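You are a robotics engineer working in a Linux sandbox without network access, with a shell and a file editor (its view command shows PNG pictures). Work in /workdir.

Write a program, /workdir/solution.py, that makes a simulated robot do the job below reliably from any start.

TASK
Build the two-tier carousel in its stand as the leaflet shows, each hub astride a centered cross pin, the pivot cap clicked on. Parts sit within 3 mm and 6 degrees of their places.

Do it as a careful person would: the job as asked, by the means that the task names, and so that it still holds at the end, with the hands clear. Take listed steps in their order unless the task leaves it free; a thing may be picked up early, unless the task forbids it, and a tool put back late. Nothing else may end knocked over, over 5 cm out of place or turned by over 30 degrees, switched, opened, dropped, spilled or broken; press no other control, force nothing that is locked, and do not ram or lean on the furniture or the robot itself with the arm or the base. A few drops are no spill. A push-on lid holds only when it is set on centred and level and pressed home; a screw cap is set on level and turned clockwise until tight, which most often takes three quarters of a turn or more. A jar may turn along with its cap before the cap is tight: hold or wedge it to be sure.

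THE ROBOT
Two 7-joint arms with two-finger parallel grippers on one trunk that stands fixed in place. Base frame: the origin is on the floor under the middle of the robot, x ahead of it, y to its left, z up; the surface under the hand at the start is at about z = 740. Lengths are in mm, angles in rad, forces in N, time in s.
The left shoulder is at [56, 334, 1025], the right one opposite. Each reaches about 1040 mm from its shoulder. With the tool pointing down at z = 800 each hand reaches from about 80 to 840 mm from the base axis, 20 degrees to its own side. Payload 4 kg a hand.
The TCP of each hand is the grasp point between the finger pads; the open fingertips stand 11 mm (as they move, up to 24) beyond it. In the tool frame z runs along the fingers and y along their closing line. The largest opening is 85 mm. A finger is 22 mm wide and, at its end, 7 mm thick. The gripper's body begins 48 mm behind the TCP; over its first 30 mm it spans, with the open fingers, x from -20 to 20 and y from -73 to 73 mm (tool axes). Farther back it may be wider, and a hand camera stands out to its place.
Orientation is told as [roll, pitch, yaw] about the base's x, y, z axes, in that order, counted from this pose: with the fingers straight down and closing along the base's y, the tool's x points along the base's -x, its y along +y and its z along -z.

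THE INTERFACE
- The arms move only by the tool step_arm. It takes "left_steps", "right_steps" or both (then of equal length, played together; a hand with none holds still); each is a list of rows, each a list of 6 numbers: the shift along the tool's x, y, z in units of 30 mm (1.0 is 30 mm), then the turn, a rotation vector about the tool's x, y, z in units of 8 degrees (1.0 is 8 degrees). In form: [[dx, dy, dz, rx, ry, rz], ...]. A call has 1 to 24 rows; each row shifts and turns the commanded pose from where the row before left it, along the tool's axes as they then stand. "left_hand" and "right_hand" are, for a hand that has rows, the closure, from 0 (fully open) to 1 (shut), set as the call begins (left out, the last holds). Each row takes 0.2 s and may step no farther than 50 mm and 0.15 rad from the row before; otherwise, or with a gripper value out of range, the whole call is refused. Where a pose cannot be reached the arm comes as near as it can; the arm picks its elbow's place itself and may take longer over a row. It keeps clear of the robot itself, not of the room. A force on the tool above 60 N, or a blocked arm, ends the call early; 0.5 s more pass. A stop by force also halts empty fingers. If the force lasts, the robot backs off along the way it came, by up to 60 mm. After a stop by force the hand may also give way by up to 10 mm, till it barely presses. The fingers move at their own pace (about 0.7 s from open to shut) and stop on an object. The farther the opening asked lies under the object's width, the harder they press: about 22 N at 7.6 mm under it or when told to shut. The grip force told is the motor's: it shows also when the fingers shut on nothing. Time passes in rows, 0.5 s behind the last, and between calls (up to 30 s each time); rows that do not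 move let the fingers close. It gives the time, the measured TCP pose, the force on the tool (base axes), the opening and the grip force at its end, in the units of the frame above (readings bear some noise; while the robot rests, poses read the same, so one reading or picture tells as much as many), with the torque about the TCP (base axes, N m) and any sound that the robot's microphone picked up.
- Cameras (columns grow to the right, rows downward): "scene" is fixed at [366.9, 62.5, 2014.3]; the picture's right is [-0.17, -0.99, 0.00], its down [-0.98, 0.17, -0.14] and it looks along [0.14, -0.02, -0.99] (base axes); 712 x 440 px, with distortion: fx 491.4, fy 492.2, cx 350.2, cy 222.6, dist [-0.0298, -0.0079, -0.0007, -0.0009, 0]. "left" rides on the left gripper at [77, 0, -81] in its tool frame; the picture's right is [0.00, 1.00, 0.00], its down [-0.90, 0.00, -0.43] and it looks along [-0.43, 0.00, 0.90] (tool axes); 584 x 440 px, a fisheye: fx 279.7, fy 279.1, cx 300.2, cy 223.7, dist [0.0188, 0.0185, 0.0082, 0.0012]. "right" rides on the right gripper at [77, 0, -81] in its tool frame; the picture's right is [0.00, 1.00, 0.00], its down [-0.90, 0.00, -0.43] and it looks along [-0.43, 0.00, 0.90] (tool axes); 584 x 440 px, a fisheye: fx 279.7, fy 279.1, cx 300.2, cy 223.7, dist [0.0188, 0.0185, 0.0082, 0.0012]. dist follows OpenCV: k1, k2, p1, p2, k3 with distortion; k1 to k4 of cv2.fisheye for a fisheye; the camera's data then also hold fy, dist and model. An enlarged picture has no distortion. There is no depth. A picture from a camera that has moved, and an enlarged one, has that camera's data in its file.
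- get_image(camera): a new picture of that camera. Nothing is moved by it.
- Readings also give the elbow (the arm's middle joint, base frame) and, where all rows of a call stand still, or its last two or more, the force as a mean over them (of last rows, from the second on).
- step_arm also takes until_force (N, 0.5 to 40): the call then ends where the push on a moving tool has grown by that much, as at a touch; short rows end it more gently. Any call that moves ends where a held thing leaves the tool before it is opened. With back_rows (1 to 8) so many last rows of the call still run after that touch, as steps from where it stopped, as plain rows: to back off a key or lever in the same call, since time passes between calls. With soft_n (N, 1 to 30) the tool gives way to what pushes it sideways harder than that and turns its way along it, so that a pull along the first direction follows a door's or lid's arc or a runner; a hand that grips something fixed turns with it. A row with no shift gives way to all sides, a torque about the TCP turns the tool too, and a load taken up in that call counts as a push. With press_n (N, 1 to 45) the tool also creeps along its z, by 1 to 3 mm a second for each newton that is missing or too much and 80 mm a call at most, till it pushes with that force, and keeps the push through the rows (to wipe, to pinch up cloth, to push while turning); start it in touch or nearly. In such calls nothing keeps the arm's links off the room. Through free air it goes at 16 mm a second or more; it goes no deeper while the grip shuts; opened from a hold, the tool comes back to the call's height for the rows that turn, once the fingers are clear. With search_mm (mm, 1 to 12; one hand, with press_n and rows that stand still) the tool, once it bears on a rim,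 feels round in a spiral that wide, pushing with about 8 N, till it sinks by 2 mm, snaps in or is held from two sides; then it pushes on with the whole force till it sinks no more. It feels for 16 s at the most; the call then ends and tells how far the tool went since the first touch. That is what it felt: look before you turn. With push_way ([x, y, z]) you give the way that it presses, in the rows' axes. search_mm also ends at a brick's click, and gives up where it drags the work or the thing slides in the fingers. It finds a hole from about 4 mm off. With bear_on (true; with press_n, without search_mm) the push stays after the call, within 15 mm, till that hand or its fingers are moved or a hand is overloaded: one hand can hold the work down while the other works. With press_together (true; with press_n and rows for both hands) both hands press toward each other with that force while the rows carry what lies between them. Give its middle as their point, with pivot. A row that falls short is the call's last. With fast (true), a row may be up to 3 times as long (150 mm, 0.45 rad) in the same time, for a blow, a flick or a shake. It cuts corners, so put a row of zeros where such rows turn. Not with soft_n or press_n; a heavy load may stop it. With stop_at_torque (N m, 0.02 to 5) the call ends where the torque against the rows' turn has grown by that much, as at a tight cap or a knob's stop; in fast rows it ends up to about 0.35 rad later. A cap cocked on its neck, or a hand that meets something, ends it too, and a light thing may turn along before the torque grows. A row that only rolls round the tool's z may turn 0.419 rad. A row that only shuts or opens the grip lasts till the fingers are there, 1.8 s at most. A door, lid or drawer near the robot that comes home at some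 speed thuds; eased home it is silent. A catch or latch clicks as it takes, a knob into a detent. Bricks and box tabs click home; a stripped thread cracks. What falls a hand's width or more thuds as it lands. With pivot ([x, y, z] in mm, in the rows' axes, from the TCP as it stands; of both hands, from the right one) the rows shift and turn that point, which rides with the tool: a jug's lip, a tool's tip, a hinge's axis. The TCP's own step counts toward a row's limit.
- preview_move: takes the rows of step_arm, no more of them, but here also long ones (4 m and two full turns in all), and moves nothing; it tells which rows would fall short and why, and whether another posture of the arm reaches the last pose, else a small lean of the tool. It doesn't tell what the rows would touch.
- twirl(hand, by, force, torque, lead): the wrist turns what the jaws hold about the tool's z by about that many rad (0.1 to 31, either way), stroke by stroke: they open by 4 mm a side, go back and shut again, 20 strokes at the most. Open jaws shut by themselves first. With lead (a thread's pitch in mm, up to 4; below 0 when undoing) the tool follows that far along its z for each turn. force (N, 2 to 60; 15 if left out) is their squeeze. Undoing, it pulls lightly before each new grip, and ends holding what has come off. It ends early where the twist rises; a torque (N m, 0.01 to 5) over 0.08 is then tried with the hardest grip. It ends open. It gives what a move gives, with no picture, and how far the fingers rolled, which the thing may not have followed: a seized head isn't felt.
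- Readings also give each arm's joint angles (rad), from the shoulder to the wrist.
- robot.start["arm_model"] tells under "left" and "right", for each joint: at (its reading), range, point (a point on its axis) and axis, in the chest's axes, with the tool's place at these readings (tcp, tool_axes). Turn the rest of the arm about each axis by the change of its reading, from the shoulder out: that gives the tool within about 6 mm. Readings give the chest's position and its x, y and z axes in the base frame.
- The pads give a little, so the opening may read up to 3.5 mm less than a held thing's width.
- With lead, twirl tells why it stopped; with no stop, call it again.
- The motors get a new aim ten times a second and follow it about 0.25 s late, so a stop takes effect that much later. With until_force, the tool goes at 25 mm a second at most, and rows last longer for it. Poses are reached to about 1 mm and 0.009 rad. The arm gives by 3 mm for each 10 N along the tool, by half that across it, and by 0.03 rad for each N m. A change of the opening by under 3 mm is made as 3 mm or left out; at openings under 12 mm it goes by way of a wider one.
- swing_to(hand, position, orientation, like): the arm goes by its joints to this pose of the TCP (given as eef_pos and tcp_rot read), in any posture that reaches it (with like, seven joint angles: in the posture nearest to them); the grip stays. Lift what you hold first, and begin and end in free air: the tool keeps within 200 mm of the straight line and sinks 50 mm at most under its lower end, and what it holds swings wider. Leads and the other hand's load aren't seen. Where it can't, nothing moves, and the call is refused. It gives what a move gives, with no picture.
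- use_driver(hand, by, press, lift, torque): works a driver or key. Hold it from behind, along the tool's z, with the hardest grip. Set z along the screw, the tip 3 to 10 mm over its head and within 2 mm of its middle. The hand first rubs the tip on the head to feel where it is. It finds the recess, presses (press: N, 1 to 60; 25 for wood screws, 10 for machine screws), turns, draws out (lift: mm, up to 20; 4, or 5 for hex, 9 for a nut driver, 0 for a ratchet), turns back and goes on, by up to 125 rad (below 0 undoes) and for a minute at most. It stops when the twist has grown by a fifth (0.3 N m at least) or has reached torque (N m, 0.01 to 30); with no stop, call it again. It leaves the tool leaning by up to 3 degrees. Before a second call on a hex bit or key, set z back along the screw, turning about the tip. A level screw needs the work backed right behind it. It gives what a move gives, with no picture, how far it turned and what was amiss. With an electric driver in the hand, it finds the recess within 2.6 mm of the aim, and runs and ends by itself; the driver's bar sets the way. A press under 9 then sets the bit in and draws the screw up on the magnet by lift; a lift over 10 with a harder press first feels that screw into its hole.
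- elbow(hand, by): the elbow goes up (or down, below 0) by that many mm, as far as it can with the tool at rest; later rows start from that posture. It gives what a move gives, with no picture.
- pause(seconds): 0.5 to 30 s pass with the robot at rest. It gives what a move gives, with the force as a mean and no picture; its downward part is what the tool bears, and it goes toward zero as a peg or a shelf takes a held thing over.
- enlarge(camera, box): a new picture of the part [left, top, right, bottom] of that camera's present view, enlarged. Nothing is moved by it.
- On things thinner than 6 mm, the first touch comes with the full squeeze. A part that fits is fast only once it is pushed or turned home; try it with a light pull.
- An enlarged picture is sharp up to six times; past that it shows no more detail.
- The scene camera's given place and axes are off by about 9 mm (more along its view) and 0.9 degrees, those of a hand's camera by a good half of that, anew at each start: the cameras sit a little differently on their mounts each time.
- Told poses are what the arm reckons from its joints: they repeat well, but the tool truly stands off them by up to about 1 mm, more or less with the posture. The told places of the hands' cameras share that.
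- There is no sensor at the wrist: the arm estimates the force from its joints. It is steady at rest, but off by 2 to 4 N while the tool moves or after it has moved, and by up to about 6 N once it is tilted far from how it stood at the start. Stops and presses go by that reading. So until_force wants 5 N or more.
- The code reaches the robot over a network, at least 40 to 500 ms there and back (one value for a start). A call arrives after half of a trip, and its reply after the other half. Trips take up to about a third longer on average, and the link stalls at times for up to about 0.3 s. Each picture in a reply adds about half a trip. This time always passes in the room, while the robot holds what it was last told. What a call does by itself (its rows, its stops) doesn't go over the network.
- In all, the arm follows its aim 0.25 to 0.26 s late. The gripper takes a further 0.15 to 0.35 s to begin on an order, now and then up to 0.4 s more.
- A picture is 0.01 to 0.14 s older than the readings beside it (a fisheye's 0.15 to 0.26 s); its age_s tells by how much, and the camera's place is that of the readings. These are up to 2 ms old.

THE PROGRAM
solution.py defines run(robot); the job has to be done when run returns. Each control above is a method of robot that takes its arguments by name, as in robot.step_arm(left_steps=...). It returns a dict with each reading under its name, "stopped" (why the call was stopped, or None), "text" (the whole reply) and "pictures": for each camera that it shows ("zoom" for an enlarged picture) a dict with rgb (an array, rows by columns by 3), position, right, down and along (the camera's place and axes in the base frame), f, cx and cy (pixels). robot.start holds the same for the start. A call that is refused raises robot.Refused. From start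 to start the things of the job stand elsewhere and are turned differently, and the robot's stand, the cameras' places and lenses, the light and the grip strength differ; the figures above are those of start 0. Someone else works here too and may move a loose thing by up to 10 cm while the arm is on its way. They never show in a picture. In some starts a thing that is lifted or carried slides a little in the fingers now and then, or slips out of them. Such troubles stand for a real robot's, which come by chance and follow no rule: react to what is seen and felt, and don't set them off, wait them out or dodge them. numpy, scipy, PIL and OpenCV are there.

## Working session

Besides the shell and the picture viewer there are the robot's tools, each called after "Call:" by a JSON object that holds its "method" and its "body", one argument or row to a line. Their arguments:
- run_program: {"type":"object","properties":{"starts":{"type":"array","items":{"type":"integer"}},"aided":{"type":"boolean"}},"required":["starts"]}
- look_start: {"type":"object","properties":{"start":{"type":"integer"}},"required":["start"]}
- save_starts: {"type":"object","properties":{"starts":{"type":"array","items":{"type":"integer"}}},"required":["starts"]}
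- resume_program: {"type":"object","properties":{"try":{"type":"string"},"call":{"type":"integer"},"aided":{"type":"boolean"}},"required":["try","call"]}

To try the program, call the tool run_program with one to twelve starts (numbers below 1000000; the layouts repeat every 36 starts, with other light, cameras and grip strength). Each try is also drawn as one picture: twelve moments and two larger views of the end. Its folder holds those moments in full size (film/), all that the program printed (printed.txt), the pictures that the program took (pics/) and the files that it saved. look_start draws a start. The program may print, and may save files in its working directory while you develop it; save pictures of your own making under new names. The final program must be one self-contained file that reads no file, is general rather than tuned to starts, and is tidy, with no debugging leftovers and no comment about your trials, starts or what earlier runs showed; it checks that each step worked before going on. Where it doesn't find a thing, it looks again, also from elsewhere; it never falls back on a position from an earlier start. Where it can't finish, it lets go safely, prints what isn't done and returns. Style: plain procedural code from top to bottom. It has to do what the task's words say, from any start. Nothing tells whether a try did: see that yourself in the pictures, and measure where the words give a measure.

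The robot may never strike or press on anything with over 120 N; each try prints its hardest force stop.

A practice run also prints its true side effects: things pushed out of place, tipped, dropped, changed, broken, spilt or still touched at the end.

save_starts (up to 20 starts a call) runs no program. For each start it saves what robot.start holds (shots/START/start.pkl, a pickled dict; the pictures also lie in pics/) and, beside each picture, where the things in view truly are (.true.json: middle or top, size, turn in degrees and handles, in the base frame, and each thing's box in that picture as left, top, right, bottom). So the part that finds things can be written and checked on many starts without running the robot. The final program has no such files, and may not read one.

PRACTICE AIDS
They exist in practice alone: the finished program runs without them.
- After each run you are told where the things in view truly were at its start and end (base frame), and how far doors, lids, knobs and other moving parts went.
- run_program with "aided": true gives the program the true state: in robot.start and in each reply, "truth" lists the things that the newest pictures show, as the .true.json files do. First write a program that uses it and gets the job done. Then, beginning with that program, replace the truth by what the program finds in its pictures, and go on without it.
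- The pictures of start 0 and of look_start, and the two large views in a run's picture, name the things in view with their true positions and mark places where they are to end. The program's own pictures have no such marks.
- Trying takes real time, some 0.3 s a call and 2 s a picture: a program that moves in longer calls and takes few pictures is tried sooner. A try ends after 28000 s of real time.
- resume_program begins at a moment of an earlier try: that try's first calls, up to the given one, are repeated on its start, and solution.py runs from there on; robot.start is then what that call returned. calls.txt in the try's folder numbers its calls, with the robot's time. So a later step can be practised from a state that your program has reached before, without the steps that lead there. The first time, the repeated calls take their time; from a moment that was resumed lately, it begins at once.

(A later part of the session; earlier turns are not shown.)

```bash
cd /workdir; wc -l src/*.py; cat dev/sub.py; cat dev/build.py; ls runs | tail -20
```

```text
  201 src/a_base.py
  141 src/b_vision.py
  330 src/c_arms.py
  324 src/d_find.py
  700 src/e_handle.py
   37 src/f_run.py
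 1733 total
def sub(f,a,b):
    f='/workdir/src/'+dict(a='a_base',b='b_vision',c='c_arms',d='d_find',e='e_handle',f='f_run')[f]+'.py'
    s=open(f).read(); assert s.count(a)==1,(f,a,s.count(a)); open(f,'w').write(s.replace(a,b))
def swap(f,first,upto,new):
    f='/workdir/src/'+dict(a='a_base',b='b_vision',c='c_arms',d='d_find',e='e_handle',f='f_run')[f]+'.py'
    s=open(f).read(); assert s.count(first)==1,(first,s.count(first)); a=s.index(first); b=s.index(upto,a+1) if upto else len(s); open(f,'w').write(s[:a]+new+s[b:])
"""build.py [devscript]: concatenates src/*.py (+ dev logging + a dev script) into solution.py"""
import sys,glob
s="\n\n".join(open(f).read().rstrip("\n")+"\n" for f in sorted(glob.glob('/workdir/src/*.py')))
if len(sys.argv)>1:
    s+="\n\n"+open('/workdir/dev/log.py').read()
    for f in sys.argv[1:]:
        if f!='log': s+="\n\n"+open(f).read()
open('/workdir/solution.py','w').write(s)
compile(s,'solution.py','exec')
031_start38
031_start41
032_start36
032_start39
032_start42
032_start43
033_start72
033_start74
033_start77
033_start79
033_start82
033_start84
033_start87
033_start90
034_start108
034_start111
034_start113
034_start116
034_start118
034_start121
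```

```bash
cd /workdir; cat src/a_base.py src/b_vision.py
```

```text
"""Builds the two-tier corner carousel as its leaflet shows.

Lengths are in mm and angles in rad. A pose is a 4 x 4 matrix in the base frame. Every part is
found with the hand cameras, which are calibrated first, by fitting a model of its edges.
"""
import math
from contextlib import suppress
from functools import lru_cache, reduce
from itertools import combinations, product

import cv2
import numpy as np
from numpy.linalg import inv, norm
from scipy.optimize import least_squares
from scipy.sparse.csgraph import dijkstra
from scipy.spatial import cKDTree
from scipy.spatial.transform import Rotation

# ---------------------------------------------------------------- poses

QUARTER = math.pi / 2


def shift(x=0.0, y=0.0, z=0.0):
    pose = np.eye(4)
    pose[:3, 3] = x, y, z
    return pose


def turn(x=0.0, y=0.0, z=0.0):
    pose = np.eye(4)
    pose[:3, :3] = Rotation.from_rotvec([x, y, z]).as_matrix()
    return pose


def spins(count):
    return [turn(z=2 * math.pi * k / count) for k in range(count)]


def nudge(six):
    return shift(*six[:3]) @ turn(*six[3:])


def gap(a, b):
    """Shift and turn from pose a to pose b, in the axes of a."""
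    d = inv(a) @ b
    return np.r_[d[:3, 3], Rotation.from_matrix(d[:3, :3]).as_rotvec()]


def carry(pose, points):
    return np.asarray(points, float) @ pose[:3, :3].T + pose[:3, 3]


def unit(v):
    return v / np.maximum(norm(v, axis=-1, keepdims=True), 1e-9)


def heading(pose):
    return math.atan2(pose[1, 0], pose[0, 0])


def lean(tilt):
    """The fingers point down and, by tilt, ahead along x; the camera trails behind them."""
    return turn(y=-tilt) @ np.diag([-1.0, 1.0, -1.0, 1.0])


# ---------------------------------------------------------------- the parts

TABLE_Z, FOAM_Z, SOCKET_Z = 740.0, 760.0, 796.0
FOOT, POLE_TOP, POLE_R, HOLES = 44.0, 279.0, 9.5, (39.0, 179.0)
HUB_SLOT, HUB_FLANGE, HUB_TOP, TRAY_FLOOR, TRAY_TOP, SLOT_R = 6.4, 16.5, 36.0, 3.8, 26.0, 79.4
PIN_HALF, CAP_BORE, CAP_TOP = 33.0, 12.5, 30.0
SAMPLES = 7


def pieces(curve, length, size):
    """Cuts a curve, given over 0..1, into short runs of sample points."""
    count = max(1, round(length / size))
    return curve((np.arange(count)[:, None] + np.linspace(0.05, 0.95, SAMPLES)) / count)


def line(a, b, outward=(0, 0, 0), fillet=0.0, size=7.0):
    """A straight edge; a rounded one lies a little inside the sharp corner."""
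    a, b, outward = np.array(a, float), np.array(b, float), unit(np.array(outward, float))
    trim = unit(b - a) * fillet
    a, b = a + trim - 0.414 * fillet * outward, b - trim - 0.414 * fillet * outward
    return [(run, outward, fillet) for run in pieces(lambda t: a + t[..., None] * (b - a), norm(b - a), size)]


def loop(curve, length, size):
    runs = pieces(lambda t: np.stack(np.broadcast_arrays(*curve(2 * math.pi * t)), -1), length, size)
    return [(run, np.zeros(3), 0.0) for run in runs]


def ring(radius, z, size=7.0):
    return loop(lambda a: (radius * np.cos(a), radius * np.sin(a), z), 6.3 * radius, min(size, 0.6 * radius))


def fourfold(edges):
    turns = [turn(z=k * QUARTER) for k in range(4)]
    return [(carry(t, run), carry(t, outward), fillet) for t in turns for run, outward, fillet in edges]


def block(low, high, fillet, size=7.0):
    edges = []
    for axis in range(3):
        for first, second in ((0, 0), (0, 1), (1, 0), (1, 1)):
            side = np.roll([0.5, first, second], axis)
            a = np.where(side == 1, high, low).astype(float)
            b = np.where(side == 0, low, high).astype(float)
            edges += line(a, b, 2 * side - 1, fillet, size)
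    return edges


def square_hole(half, z, fillet):
    return fourfold(line((half, -half, z), (half, half, z), (-1, 0, 1), fillet))


def cross_hole(z, side):
    return loop(lambda a: (side * np.sqrt(POLE_R ** 2 - (3.2 * np.cos(a)) ** 2), 3.2 * np.cos(a), z + 3.2 * np.sin(a)), 20, 1.7)


def solid(boxes=(), tubes=()):
    """A body of boxes (low corner, high corner) and of tubes round z (inner radius, outer radius, from, to)."""
    return dict(boxes=boxes, tubes=tubes, size=max(norm(np.abs(box).max(0)) for box in [*boxes, *[[t[1:]] for t in tubes]]))


def distance(shape, pose, points):
    """How far the points lie outside a body."""
    x, y, z = np.moveaxis(carry(inv(pose), points), -1, 0)
    radius = np.hypot(x, y)
    sides = [(a[0] - x, x - b[0], a[1] - y, y - b[1], a[2] - z, z - b[2]) for a, b in shape["boxes"]]
    sides += [((inner or -outer) - radius, radius - outer, bottom - z, z - top) for inner, outer, bottom, top in shape["tubes"]]
    return reduce(np.minimum, [reduce(np.maximum, side) for side in sides])


def skin(shape, pitch):
    """Points all over a body."""
    def spaced(a, b):
        return np.linspace(a, b, math.ceil((b - a) / pitch) + 1)
    points = [(x, y, z) for a, b in shape["boxes"] for x, y, z in product(*map(spaced, a, b))
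              if x in (a[0], b[0]) or y in (a[1], b[1]) or z in (a[2], b[2])]
    for inner, outer, bottom, top in shape["tubes"]:
        points += [(r * math.cos(s / r), r * math.sin(s / r), z)
                   for r in spaced(inner or outer, outer) for s in spaced(0, 6 * r) for z in spaced(bottom, top)]
    return np.array(points)


def model(edges, barrels=(), boxes=(), tubes=()):
    """A body with its edges. A barrel (radius, from, to) is a full tube that shows two side lines."""
    runs, outward, fillet = (np.array(column) for column in zip(*edges))
    shape = solid(boxes, [*tubes, *[(0, *barrel) for barrel in barrels]])
    return dict(shape, runs=runs, outward=outward, fillet=fillet, barrels=barrels, skin=skin(shape, 16))


SOCKET_BOX = ((-20, -20, -20), (20, 20, 0))
FOOT_BOX = ((-6.7, -6.7, -FOOT), (6.7, 6.7, 0))
HUB_BOX = ((-15, -15, HUB_FLANGE), (15, 15, HUB_TOP))
BOSS_BOX = ((-22, -22, TRAY_FLOOR), (22, 22, TRAY_TOP))
PLATE_BOX = ((-56.5, -2.5, -25), (56.5, 2.5, 25))
RIB_BOXES = [((x, y - 1.65, TRAY_FLOOR), (x + 8.9, y + 1.65, TRAY_TOP)) for x in (22, 127.9) for y in (-4.27, 4.27)]
LUG = [(10.5, 3.5, 0), (19.8, 3.5, 0), (14.6, 14.6, 0), (3.5, 19.8, 0), (3.5, 10.5, 0)]
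MODELS = {
    "socket": model(block(*SOCKET_BOX, 1.0) + square_hole(6.85, 0, 1.0), boxes=[SOCKET_BOX, ((-90, -90, -56), (90, 90, -20))]),
    "pole": model(block(*FOOT_BOX, 1.0) + ring(POLE_R, 0, 3) + ring(POLE_R - 1.5, POLE_TOP, 3) + ring(POLE_R, POLE_TOP - 1.5, 3)
                  + [e for z in HOLES for side in (-1, 1) for e in cross_hole(z, side)],
                  barrels=[(POLE_R, 0, POLE_TOP - 1.5)], boxes=[FOOT_BOX]),
    "pin": model(2 * (ring(2, -33) + ring(2, 33)) + ring(3, -31) + ring(3, 31), barrels=[(3, -31, 31)]),
    "hub": model(block(*HUB_BOX, 1.0) + ring(9.75, HUB_TOP) + ring(28, HUB_FLANGE) + ring(28, HUB_SLOT)
                 + fourfold([e for k in range(5) for e in line(LUG[k - 1], LUG[k], (0, 0, -1))]),
                 barrels=[(28, HUB_SLOT, HUB_FLANGE)], boxes=[HUB_BOX]),
    "tray": model(block(*BOSS_BOX, 1.0) + square_hole(15.1, TRAY_TOP, 1.0) + ring(140.9, TRAY_TOP, 14) + ring(136.7, TRAY_TOP, 14)
                  + fourfold([e for box in RIB_BOXES for e in block(*box, 1.0, 9) if norm(e[0][-1] - e[0][0]) > 3]),
                  boxes=[BOSS_BOX], tubes=[(136.7, 140.9, 0, TRAY_TOP), (15, 140, 0, TRAY_FLOOR)]),
    "partition": model(block(*PLATE_BOX, 1.0, 11) + 4 * [e for e in block(*PLATE_BOX, 1.0) if np.ptp(e[0][:, 1]) > 1], boxes=[PLATE_BOX]),
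    "collar": model(ring(29, 0) + ring(29, 4) + ring(16, 4) + ring(16, 18) + ring(10.3, 18), barrels=[(29, 0, 4), (16, 4, 18)]),
    "cap": model(ring(13.5, 0) + ring(13.5, 18) + ring(4.5, 18) + ring(4.5, 29) + ring(3.5, 30),
                 barrels=[(13.5, 0, 18), (4.5, 18, 29)]),
}
FOCUS = dict(socket=((0, 0, -5), 45), pole=((0, 0, 15), 85), pin=((0, 0, 0), 48), hub=((0, 0, 18), 48), tray=((0, 0, 12), 65),
             partition=((0, 0, 10), 80), collar=((0, 0, 9), 45), cap=((0, 0, 15), 35))


def focus(kind, pose):
    """The middle and the radius of the ball that holds a part's telling features."""
    point, radius = FOCUS[kind]
    return carry(pose, point), radius


def toppled(kind, pose):
    """Whether a part that should stand upright lies on its side or its head."""
    return kind not in ("pole", "pin") and pose[2, 2] < 0.6


def lowest(kind, pose):
    return carry(pose, MODELS[kind]["runs"])[..., 2].min()


def floor_under(kind, pose):
    level = lowest(kind, pose) + 10 if toppled(kind, pose) else focus(kind, pose)[0][2]
    return FOAM_Z if level > FOAM_Z else TABLE_Z


# ---------------------------------------------------------------- fitting a part to pictures

MOUNT = np.array([[0, -0.9028, -0.43, 77], [1, 0, 0, 0], [0, -0.43, 0.9028, -81], [0, 0, 0, 1]])
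mount_error = {}


def camera_pose(view):
    return view["tool"] @ MOUNT @ nudge(mount_error[view["hand"]])


def project(view, points):
    """Pixels of the points, and their depths."""
    local = carry(inv(camera_pose(view)), points)
    depth = np.maximum(local[..., 2], 1.0)
    return local[..., :2] / depth[..., None] * view["f"] + view["centre"], depth


def sample(image, pixels):
    pixels = pixels.astype(np.float32)
    return cv2.remap(image, pixels[..., 0], pixels[..., 1], cv2.INTER_LINEAR, borderMode=cv2.BORDER_REPLICATE)


def in_picture(view, pixels):
    return np.all((pixels > 2) & (pixels < np.array(view["image"].shape[1::-1]) - 3), axis=-1)


def fingertip(width):
    """How far the fingertips stand beyond the TCP."""
    return 24.3 - 13.3 * ((width - 6) / 79) ** 2


def gripper_shape(width):
    tip, half, span = fingertip(width), width / 2, 64 + width / 8.5
    finger = [((-11, half, tip - 6), (11, half + 7, tip)), ((-11, half, tip - 39), (11, half + 14, tip - 6)),
              ((-20, half + 2, -55), (20, half + 30, tip - 39))]
    mirrored = [((a[0], -b[1], a[2]), (b[0], -a[1], b[2])) for a, b in finger]
    return solid(finger + mirrored + [((-20, -span, -105), (13, span, -50))])


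@lru_cache(None)
def hand_skin(width):
    behind = solid([((-53, -15, -117), (-29, 15, -79)), ((0, -48, -166), (76, 48, -128))], [(0, 38, -128, -95)])
    camera = product(((62, -88), (73, -83), (84, -78), (90, -90), (96, -101), (75, -111)), (-13, 0, 13))
    return np.vstack([skin(gripper_shape(width), 15), skin(behind, 17), [(x, y, z) for (x, z), y in camera]])


def hidden(shape, pose, eye, points, margin):
    """Which of the points a body, grown by the margin, hides from the eye."""
    rays = points[..., None, :] + (eye - points)[..., None, :] * np.linspace(0.07, 0.92, 90)[:, None] ** 2
    return np.any(distance(shape, pose, rays) < margin, axis=-1)


def visible_edges(kind, pose, view, others):
    """Runs of edge points of a part that this view should show, in the base frame."""
    shape, eye = MODELS[kind], camera_pose(view)[:3, 3]
    local_eye = carry(inv(pose), eye)
    runs, outward = shape["runs"], shape["outward"]
    along, sight = unit(runs[:, -1] - runs[:, 0]), local_eye - runs[:, SAMPLES // 2]
    sight = unit(sight - along * np.sum(sight * along, 1, keepdims=True))
    facing = np.sum(outward * sight, 1, keepdims=True)
    rim = np.where(facing < 0.707, unit(outward - facing * sight) - outward, 0)
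    runs = (runs + (shape["fillet"][:, None] * rim)[:, None])[facing[:, 0] > -0.7]
    for radius, bottom, top in shape["barrels"]:
        half = math.acos(min(1.0, radius / max(norm(local_eye[:2]), 1e-6)))
        for angle in math.atan2(local_eye[1], local_eye[0]) + np.array([-half, half]):
            x, y = radius * math.cos(angle), radius * math.sin(angle)
            runs = np.concatenate([runs, [edge[0] for edge in line((x, y, bottom), (x, y, top))]])
    runs = carry(pose, runs)
    pixels, depth = project(view, runs)
    shown = norm(pixels[:, -1] - pixels[:, 0], axis=1) * depth[:, 0] / view["f"] / norm(runs[:, -1] - runs[:, 0], axis=1)
    runs = runs[np.all(in_picture(view, pixels), 1) & (shown > 0.2) & (runs[:, SAMPLES // 2, 2] > view["floor"])]
    blockers = [(shape, pose, -0.5), (gripper_shape(view["width"]), view["tool"], 0.6)]
    for blocker, where, margin in blockers + [(MODELS[name], where, 0.5) for name, where in [*others, *view["load"]]]:
        runs = runs[~np.any(hidden(blocker, where, eye, runs[:, [0, -1]], margin), 1)]
    return runs


def edge_candidates(view, runs, basis, reach):
    """For each run: how a nudge in the basis moves it across itself, and the clearest image edges beside it (mm)."""
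    pixels, depth = project(view, runs)
    scale = view["f"] / depth[:, SAMPLES // 2]
    across = unit(np.gradient(pixels, axis=1))[..., ::-1] * [1, -1]
    middle = carry(inv(basis), runs[:, SAMPLES // 2])
    jacobian = np.stack([np.sum((project(view, carry(basis @ nudge(step), middle))[0] - pixels[:, SAMPLES // 2])
                                * across[:, SAMPLES // 2], 1) for step in np.eye(6) * 1e-4], 1) / 1e-4 / scale[:, None]
    blur = max(1.1, np.median(scale) * max(0.15, reach / 30))
    pitch = blur / np.median(scale) / 1.5
    offsets = np.arange(-math.ceil(reach / pitch) - 2, math.ceil(reach / pitch) + 3) * pitch
    grid = pixels[:, :, None] + across[:, :, None] * (offsets * scale[:, None, None])[..., None]
    colour = sample(cv2.GaussianBlur(view["image"], (0, 0), blur), grid.reshape(-1, len(offsets), 2))
    slope = 3.75 * np.gradient(colour.reshape(*grid.shape[:3], 3), axis=2)
    contrast = np.sqrt(np.mean(slope.mean(1) ** 2, -1))
    clarity = contrast ** 2 / (contrast ** 2 + 0.7 * slope.var(1).mean(-1) + 0.04 ** 2)
    before, here, after = contrast[:, :-2], contrast[:, 1:-1], contrast[:, 2:]
    usable = (here > before) & (here >= after) & in_picture(view, grid[:, SAMPLES // 2, 1:-1])
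    strength = np.where(usable, clarity[:, 1:-1] * (0.7 + 0.3 * here / (here + 0.15)), 0)
    place = offsets[1:-1] + pitch * np.clip(0.5 * (before - after) / np.minimum(before - 2 * here + after, -1e-9), -0.5, 0.5)
    best = np.argsort(-strength, axis=1)[:, :6]
    return jacobian, np.take_along_axis(place, best, 1), np.take_along_axis(strength, best, 1)


def fit(kind, guess, views, spread, basis=None, others=()):
    """The pose of a part that best explains the views, and the share of its edges that are seen there.

    spread says how far the guess may be off along and about the axes of the basis, which is the part itself if none is given.
    """
    basis = guess if basis is None else basis
    spread, local, x = np.array(spread, float), inv(basis) @ guess, np.zeros(6)
    random, expected = np.random.default_rng(0), 0
    finest = max(0.25, 0.6 * min(project(view, guess[:3, 3])[1] / view["f"] for view in views))
    start = float(np.clip(max(spread[:3].max(), 25 * spread[3:].max()) / 2, 2 * finest, 4.0))
    for stage, tolerance in enumerate(np.geomspace(start, finest, 4)):
        here = basis @ nudge(x)
        reach = max(1.5, 6 * tolerance)
        found = [(view, visible_edges(kind, here @ local, view, others)) for view in views]
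        found = [edge_candidates(view, runs, here, reach) for view, runs in found if len(runs)]
        if sum(len(f[0]) for f in found) < 6:
            return guess, 0.0
        jacobian, place, strength = (np.concatenate(column) for column in zip(*found))
        jacobian, start_at, expected = jacobian * spread, x / spread, expected or len(place)

        def agreement(steps):
            miss = (steps @ jacobian.T)[..., None].astype(np.float32) - place.astype(np.float32)
            return strength * np.exp(-0.5 * (miss / tolerance) ** 2)

        def best_of(steps):
            return steps[np.argmax(agreement(steps).max(-1).sum(-1) - 0.3 * np.sum((start_at + steps) ** 2, -1))]

        step = best_of(np.vstack([np.zeros(6), random.normal(0, tolerance / start, (600 if stage == 0 else 150, 6))]))
        for direction in np.linalg.svd(jacobian, full_matrices=False)[2]:
            span = min(2.5, reach / max(np.abs(jacobian @ direction).max(), 1e-6))
            step = best_of(step + np.linspace(-span, span, 31)[:, None] * direction)
        for _ in range(8):
            match = agreement(step)
            weight = match.max(1) / (2 * tolerance) ** 2
            target = place[np.arange(len(place)), match.argmax(1)]
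            step = np.linalg.solve(jacobian.T * weight @ jacobian + np.eye(6), jacobian.T @ (weight * target) - start_at)
        x = gap(basis, here @ nudge(step * spread))
    return basis @ nudge(x) @ local, float(np.sum(agreement(step).max(1)) / max(len(place), expected))
```

```bash
cd /workdir; cat src/c_arms.py
```

```text
# ---------------------------------------------------------------- talking to the robot

HANDS = ("right", "left")
ROW_UNITS = np.array([30.0] * 3 + [math.radians(8)] * 3)
session = {"random": np.random.default_rng(0)}
now, aim, opening = {}, {}, {}
parts, held, fitted, job = {}, {}, {}, {}


class Trouble(Exception):
    """A step did not go as it should."""


class NoWay(Trouble):
    """An arm cannot get to a place."""


class Lost(Trouble):
    """The part in work is not where it was taken to be."""


class Slip(Lost):
    """A part has left the hand."""


def kind_of(name):
    return name.split()[0]


def other_hand(hand):
    return HANDS[hand == "right"]


def call(control, **arguments):
    """Works one of the robot's controls, and returns why it stopped short, if it did."""
    now.update(getattr(session["robot"], control)(**arguments))
    session["at rest"] = control in ("pause", "enlarge")
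    job["clicked"] = job.get("clicked") or any(sound in now["text"] for sound in ("snap", "click"))
    for hand, (name, in_hand) in list(held.items()):
        if "left the tool" in now["text"] or now[hand + "_width"] < opening[hand] - 3:
            del held[hand]
            parts[name], aim[hand] = tool(hand) @ in_hand, tool(hand)
            raise Slip("the %s slipped out of the fingers" % name)
    return now["stopped"] or ("out of reach" if "out of reach" in now["text"] else None)


def rest():
    if not session["at rest"]:
        call("pause", seconds=0.5)


def tool(hand):
    pose = shift(*now[hand + "_eef_pos"])
    pose[:3, :3] = Rotation.from_euler("xyz", now[hand + "_tcp_rot"]).as_matrix()
    return pose @ lean(0)


def joints(hand):
    return np.array(now[hand + "_joint angles"], float)


def move(hand, goal, pace=25.0, **options):
    """Takes the tool straight to a pose, by at most pace mm a row. Returns why it stopped short, if it did."""
    start, way = aim[hand], gap(aim[hand], goal)
    count = max(1, math.ceil(norm(way[:3]) / pace), math.ceil(norm(way[3:]) / 0.1))
    poses = [start @ nudge(way * k / count) for k in range(count + 1)]
    rows = [(gap(a, b) / ROW_UNITS).tolist() for a, b in zip(poses, poses[1:])]
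    for first in range(0, count, 24):
        stopped = call("step_arm", **{hand + "_steps": rows[first:first + 24]}, **options)
        if stopped:
            done = np.clip(gap(start, tool(hand))[:3] @ way[:3] / max(way[:3] @ way[:3], 1e-6), 0, 1)
            aim[hand] = start @ nudge(way * done) if "on the row's line" in stopped else tool(hand)
            return stopped
    aim[hand] = goal
    return None


def settle(hand, goal):
    """Takes the tool gently to a pose, and makes up for it where the arm sags. Returns why it stopped short, if it did."""
    stopped = move(hand, goal, 4, until_force=8)
    for _ in range(0 if stopped else 2):
        rest()
        miss = goal[:3, 3] - tool(hand)[:3, 3]
        if not 1.0 < norm(miss) < 4.0:
            break
        move(hand, shift(*(miss - 0.4 * unit(miss))) @ goal)
        aim[hand] = goal
    return stopped


def grip(hand, width):
    if width != opening[hand]:
        opening[hand] = width
        call("step_arm", **{hand + "_steps": [[0.0] * 6], hand + "_hand": 1 - width / 85})


def look(hand, point, radius, floor=0.0):
    """An enlarged picture of the ball round a point; edges below the floor are taken as hidden."""
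    rest()
    lens = session["lenses"][hand]
    ray = carry(inv(tool(hand) @ MOUNT @ nudge(mount_error[hand])), point)
    middle = [lens["cx"], lens["cy"]] + lens["f"] * math.atan2(norm(ray[:2]), ray[2]) * unit(ray[:2])
    half = np.clip(lens["f"] * math.atan(radius / norm(ray)), 48, 170)
    corner = np.clip(middle - half, 0, np.array(lens["rgb"].shape[1::-1]) - 2 * half)
    call("enlarge", camera=hand, box=[int(v) for v in np.r_[corner, corner + 2 * half]])
    picture, where = now["pictures"]["zoom"], tool(hand)
    axes = np.transpose([picture["right"], picture["down"], picture["along"]])
    where[:3, :3] = Rotation.from_matrix(axes @ MOUNT[:3, :3].T).as_matrix()
    return dict(hand=hand, tool=where, width=now[hand + "_width"], f=picture["f"], centre=np.array([picture["cx"], picture["cy"]]),
                image=np.log(picture["rgb"].astype(np.float32) + 12), floor=floor,
                load=[(kind_of(held[hand][0]), where @ held[hand][1])] if hand in held else [])


# ---------------------------------------------------------------- planning the arms' ways

ARM_RADIUS = 52.0
TRUNK = solid([((-400, -120, 0), (0, 120, 2000)), ((0, -390, 0), (115, -275, 1060)), ((0, 275, 0), (115, 390, 1060))])
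LEAFLET = solid([((0, -260, 0), (500, 260, 330)), ((120, -1000, 0), (500, 1000, 330))])
PIN_RESTS = solid([((-9, -15, z), (9, 0, z + 6)) for z in (-25, 19)])
arms, furniture = {}, [(TRUNK, np.eye(4))]


def learn_arm(hand, start):
    told = start["arm_model"][hand]
    chest = shift(*start["chest position"])
    chest[:3, :3] = np.transpose(start["chest axes"])
    points, axes = carry(chest, told["point"]), unit(np.array(told["axis"]) @ chest[:3, :3].T)
    twists = np.zeros((7, 4, 4))
    twists[:, :3, :3] = np.cross(np.eye(3), axes[:, None])
    twists[:, :3, 3] = np.cross(points, axes)
    end = shift(*told["tcp"])
    end[:3, :3] = Rotation.from_matrix(np.transpose(told["tool_axes"])).as_matrix()
    arms[hand] = dict(at=np.array(told["at"]), range=np.array(told["range"]), points=points, axes=axes, twists=twists, tool=chest @ end)


def forward(hand, q):
    """Tool poses, joint places and joint axes for a batch of joint angles."""
    arm = arms[hand]
    angle = (np.atleast_2d(q) - arm["at"])[..., None, None]
    frames = np.eye(4) + np.sin(angle) * arm["twists"] + (1 - np.cos(angle)) * (arm["twists"] @ arm["twists"])
    for joint in range(1, 7):
        frames[:, joint] = frames[:, joint - 1] @ frames[:, joint]
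    points, axes = (np.einsum("njab,jb->nja", frames[..., :3, :3], arm[key]) for key in ("points", "axes"))
    return frames[:, -1] @ arm["tool"], points + frames[..., :3, 3], axes


def solve(hand, q, goals, rounds):
    """Joint angles near q for the goals, with the elbow up, and whether they reach them."""
    readiness = np.array([1, 1, 1, 1, 2, 2, 6])
    for _ in range(rounds):
        poses, points, axes = forward(hand, q)
        twist = Rotation.from_matrix(goals[:, :3, :3] @ poses[:, :3, :3].transpose(0, 2, 1)).as_rotvec()
        error = np.c_[(goals[:, :3, 3] - poses[:, :3, 3]) / 300, twist]
        effect = np.concatenate([np.cross(axes, poses[:, None, :3, 3] - points) / 300, axes], 2)
        eased = effect * readiness[:, None]
        step = (eased @ np.linalg.solve(effect.transpose(0, 2, 1) @ eased + 2e-3 * np.eye(6), error[..., None]))[..., 0]
        q = q + step / np.maximum(1, 1.5 * np.abs(step).max(1, keepdims=True))
        q[:, [1, 3]] = np.maximum(q[:, [1, 3]], [-0.6, 0.05])
    return q, norm(error, axis=1) < 0.004


def arm_spine(points):
    """Points along the middle of the upper arm, the forearm and the wrist."""
    ends = np.stack([points[:, 2], points[:, 3], points[:, 5], points[:, 5] + 1.05 * (points[:, 6] - points[:, 5])], 1)
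    share = np.linspace(0, 1, 8)[:, None, None]
    return (ends[:, None, :-1] * (1 - share) + ends[:, None, 1:] * share).reshape(len(points), -1, 3)


def clearance(hand, q, width, load=None, skip=(), floor=FOAM_Z):
    """How near the arm, the hand and its load (name, pose in the hand) come to other things: a row a posture, a column a thing."""
    poses, points, _ = forward(hand, q)
    body = hand_skin(width)
    if load:
        body = np.vstack([body, carry(load[1], MODELS[kind_of(load[0])]["skin"])])
    spine = arm_spine(points)
    cloud = np.concatenate([spine, body @ poses[:, :3, :3].transpose(0, 2, 1) + poses[:, None, :3, 3]], 1)
    girth = np.r_[np.full(spine.shape[1], ARM_RADIUS), np.where(body[:, 2] < -45, 4, 0)]
    low, high = cloud.min(1) - 2 * ARM_RADIUS, cloud.max(1) + 2 * ARM_RADIUS
    room = [(cloud[..., 2] - floor - girth).min(1)]
    for shape, pose in furniture + [(MODELS[kind_of(name)], pose) for name, pose in parts.items() if name not in skip]:
        free = np.full(cloud.shape[:2], 2 * ARM_RADIUS)
        if np.any(np.all((low < pose[:3, 3] + shape["size"]) & (high > pose[:3, 3] - shape["size"]), 1)):
            near = np.abs(cloud - pose[:3, 3]).max(-1) < shape["size"] + 2 * ARM_RADIUS
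            free[near] = distance(shape, pose, cloud[near])
        room.append((free - girth).min(1))
    other = other_hand(hand)
    if other not in skip:
        wrist = carry(tool(other), [(0, 0, -20), (0, 0, -75), (40, 0, -115)])
        other_spine = np.vstack([arm_spine(forward(other, joints(other))[1])[0], wrist])
        room.append((cKDTree(other_spine).query(cloud, distance_upper_bound=200)[0] - 1.5 * ARM_RADIUS - girth).min(1))
    return np.minimum(np.transpose(room), ARM_RADIUS)


def slack(hand, q):
    """How far each posture is from the ends of the joints' ranges and from a stretched elbow."""
    limits = arms[hand]["range"]
    return np.minimum(np.minimum(q - limits[:, 0], limits[:, 1] - q).min(1) - 0.08, q[:, 3] - 0.3)


def postures(hand, ways, width, skip=(), floor=FOAM_Z):
    """For each way (tool poses passed in turn): the best posture to begin it in, and its ease, 0 if there is none."""
    ways, arm = np.array(ways), arms[hand]
    swivel = np.tile([-1.0, -0.5, 0, 0.5, 1.0], len(ways))
    goals = np.repeat(ways, 5, 0)
    wrist = goals[:, 0, :3, 3] - 309 * goals[:, 0, :3, 2] - arm["points"][1]
    q = np.tile([0, 0.7, 0, 1.4, 0, 1.0, 0], (len(goals), 1))
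    q[:, 0], q[:, 2] = arm["axes"][0, 2] * np.arctan2(wrist[:, 1], wrist[:, 0]) + swivel, 0.8 * swivel
    q = (solve(hand, q, goals[:, 0], 16)[0] + math.pi) % (2 * math.pi) - math.pi
    passed, margin = [], np.full(len(q), 0.4)
    for goal in goals.transpose(1, 0, 2, 3):
        q, reached = solve(hand, q, goal, 6)
        margin = np.min([margin, slack(hand, q), np.abs(q[:, 5]) + 0.05, np.where(reached, 1, -1)], 0)
        passed.append(q)
    ease = np.maximum(margin / 0.4, 0)
    if ease.any():
        room = np.min([clearance(hand, q[ease > 0], width, None, skip, floor) for q in passed], (0, 2))
        ease[ease > 0] *= np.clip(room / 25, 0, 1) ** 0.5
    ease *= np.exp(-0.1 * np.abs(swivel) - 0.08 * np.abs(passed[0] - joints(hand)).max(1))
    best = ease.reshape(-1, 5).argmax(1) + 5 * np.arange(len(ways))
    return passed[0][best], ease[best]


def farthest(hand, poses):
    """The last in a row of poses, leading away from the present one, that the arm gets to without coming close to anything."""
    poses = np.array([aim[hand], *poses])
    q, reached = solve(hand, np.tile(joints(hand), (len(poses), 1)), poses, 8)
    room = clearance(hand, q, opening[hand], held.get(hand))
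    free = reached & (slack(hand, q) > -0.1) & np.all(room > np.minimum(room[0] - 1, 8), 1)
    return poses[np.argmin(np.r_[free[1:], False])]


def waypoints(hand, ends):
    """Postures to pass through: backed off from either end, raised from there, and scattered between the two."""
    random = session["random"]
    exits = np.array(list(product((0, 1), (0, 55, 120), (0, 60, 130, 220, 330))))
    share = np.r_[exits[:, 0], np.clip(random.uniform(-0.2, 1.2, 210), 0, 1)][:, None]
    between = ends[0] + share * (ends[1] - ends[0])
    poses = forward(hand, between)[0]
    poses[:30, :3, 3] += np.outer(exits[:, 2], [0, 0, 1]) - exits[:, 1:2] * poses[:30, :3, 2]
    poses[30:, :3, 3] += random.uniform([-160, -130, -60], [100, 130, 380], (210, 3))
    scattered = between[140:] + random.normal([0, -0.15, 0, 0, 0, 0, 0], [0.2, 0.2, 0.2, 0.2, 0.4, 0.4, 0.4], (100, 7))
    return np.vstack([solve(hand, between[:140], poses[:140], 10)[0], scattered])


def passable(hand, a, b, needed):
    """Whether the straight joint move from a to b keeps near a straight line and leaves the room needed."""
    q = np.linspace(a, b, 4 + int(np.abs(a - b) @ [35, 35, 25, 25, 15, 15, 6]))
    places = forward(hand, q)[0][:, :3, 3]
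    return (norm(places - np.linspace(places[0], places[-1], len(q)), axis=1).max() < 150
            and places[:, 2].min() > places[[0, -1], 2].min() - 35
            and all(np.all(clearance(hand, some, opening[hand], held.get(hand)) > needed) for some in (q[2::5], q)))


def route(hand, goal):
    """Postures that lead from the present one to the goal by straight joint moves that touch nothing; none if no way is found."""
    ends = np.array([joints(hand), goal])
    nodes = waypoints(hand, ends)
    nodes = np.vstack([ends, nodes[slack(hand, nodes) > 0]])
    room = clearance(hand, nodes, opening[hand], held.get(hand))
    usable = np.all(room > np.clip(room[:2].min(0) - 2, 10, 28), 1)
    usable[:2] = True
    nodes, room = nodes[usable], room[usable]
    apart = np.abs(nodes[:, None] - nodes)
    length = apart.max(-1) + 0.3 * apart[..., :4].sum(-1)
    tight = np.maximum(0, 30 - room.min(1)) / 15
    cleared, blocked = np.zeros((2, *length.shape), bool)
    for _ in range(300):
        risk = (0.03 * blocked.sum(0)[:, None] * apart[..., :6].max(-1) ** 2 + tight[:, None]) * ~cleared
        before, path = dijkstra((0.5 + length + risk + risk.T) * ~blocked, indices=1, return_predecessors=True)[1], [0]
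        if before[0] < 0:
            break
        while path[-1] != 1:
            path.append(before[path[-1]])
        legs = [leg for leg in zip(path, path[1:]) if not cleared[leg]]
        if not legs:
            return nodes[path]
        a, b = max(legs, key=lambda leg: risk[leg] + risk[leg[::-1]])
        verdict = cleared if passable(hand, nodes[a], nodes[b], np.minimum(24, np.minimum(room[a], room[b]) - 3)) else blocked
        verdict[a, b] = verdict[b, a] = True
    return []


def swing(hand, posture, goal=None, splits=4):
    """One straight joint move. A long one, or one that the arm refuses, is made in halves."""
    pose = forward(hand, posture)[0][0] if goal is None else goal
    if np.abs(posture - joints(hand)).max() < 1.8 or not splits:
        angles = Rotation.from_matrix((pose @ lean(0))[:3, :3]).as_euler("xyz")
        try:
            stopped = call("swing_to", hand=hand, position=pose[:3, 3].tolist(), orientation=angles.tolist(), like=posture.tolist())
        except session["robot"].Refused:
            if not splits:
                raise Trouble("the %s arm refuses its way" % hand)
        else:
            aim[hand] = tool(hand) if stopped else pose
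            if stopped:
                raise Trouble("the %s arm was stopped on its way: %s" % (hand, stopped))
            return
    swing(hand, (joints(hand) + posture) / 2, None, splits - 1)
    swing(hand, posture, goal, splits - 1)


def begin(hand, ways, liking=1.0, **surroundings):
    """Swings the arm, round whatever is in between, to the start of the easiest of these ways. Returns that way's number."""
    q, ease = postures(hand, ways, opening[hand], **surroundings)
    ease *= liking
    if ease.max() <= 0:
        raise NoWay("a place is out of the %s arm's reach" % hand)
    for _ in range(8):
        best = np.argmax(ease)
        session["path"] = route(hand, q[best])
        if len(session["path"]):
            for node in session["path"][1:-1]:
                swing(hand, node)
            swing(hand, q[best], ways[best][0])
            return best
        ease[np.abs(q - q[best]).max(1) < 0.6] /= 2
    raise NoWay("there is no free way for the %s arm" % hand)


def handier(ways, liking=1.0):
    """The hand that follows one of these ways most easily. The other one is taken out of its way."""
    hand = max(HANDS, key=lambda hand: np.max(postures(hand, ways, opening[hand], HANDS)[1] * liking))
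    park(other_hand(hand))
    return hand


def park(hand):
    place = shift(300, 520 if hand == "left" else -520, 1080)
    if hand not in held and norm(tool(hand)[:3, 3] - place[:3, 3]) > 20:
        begin(hand, [[place @ turn(z=k * math.pi / 4) @ lean(0)] for k in range(8)])
```

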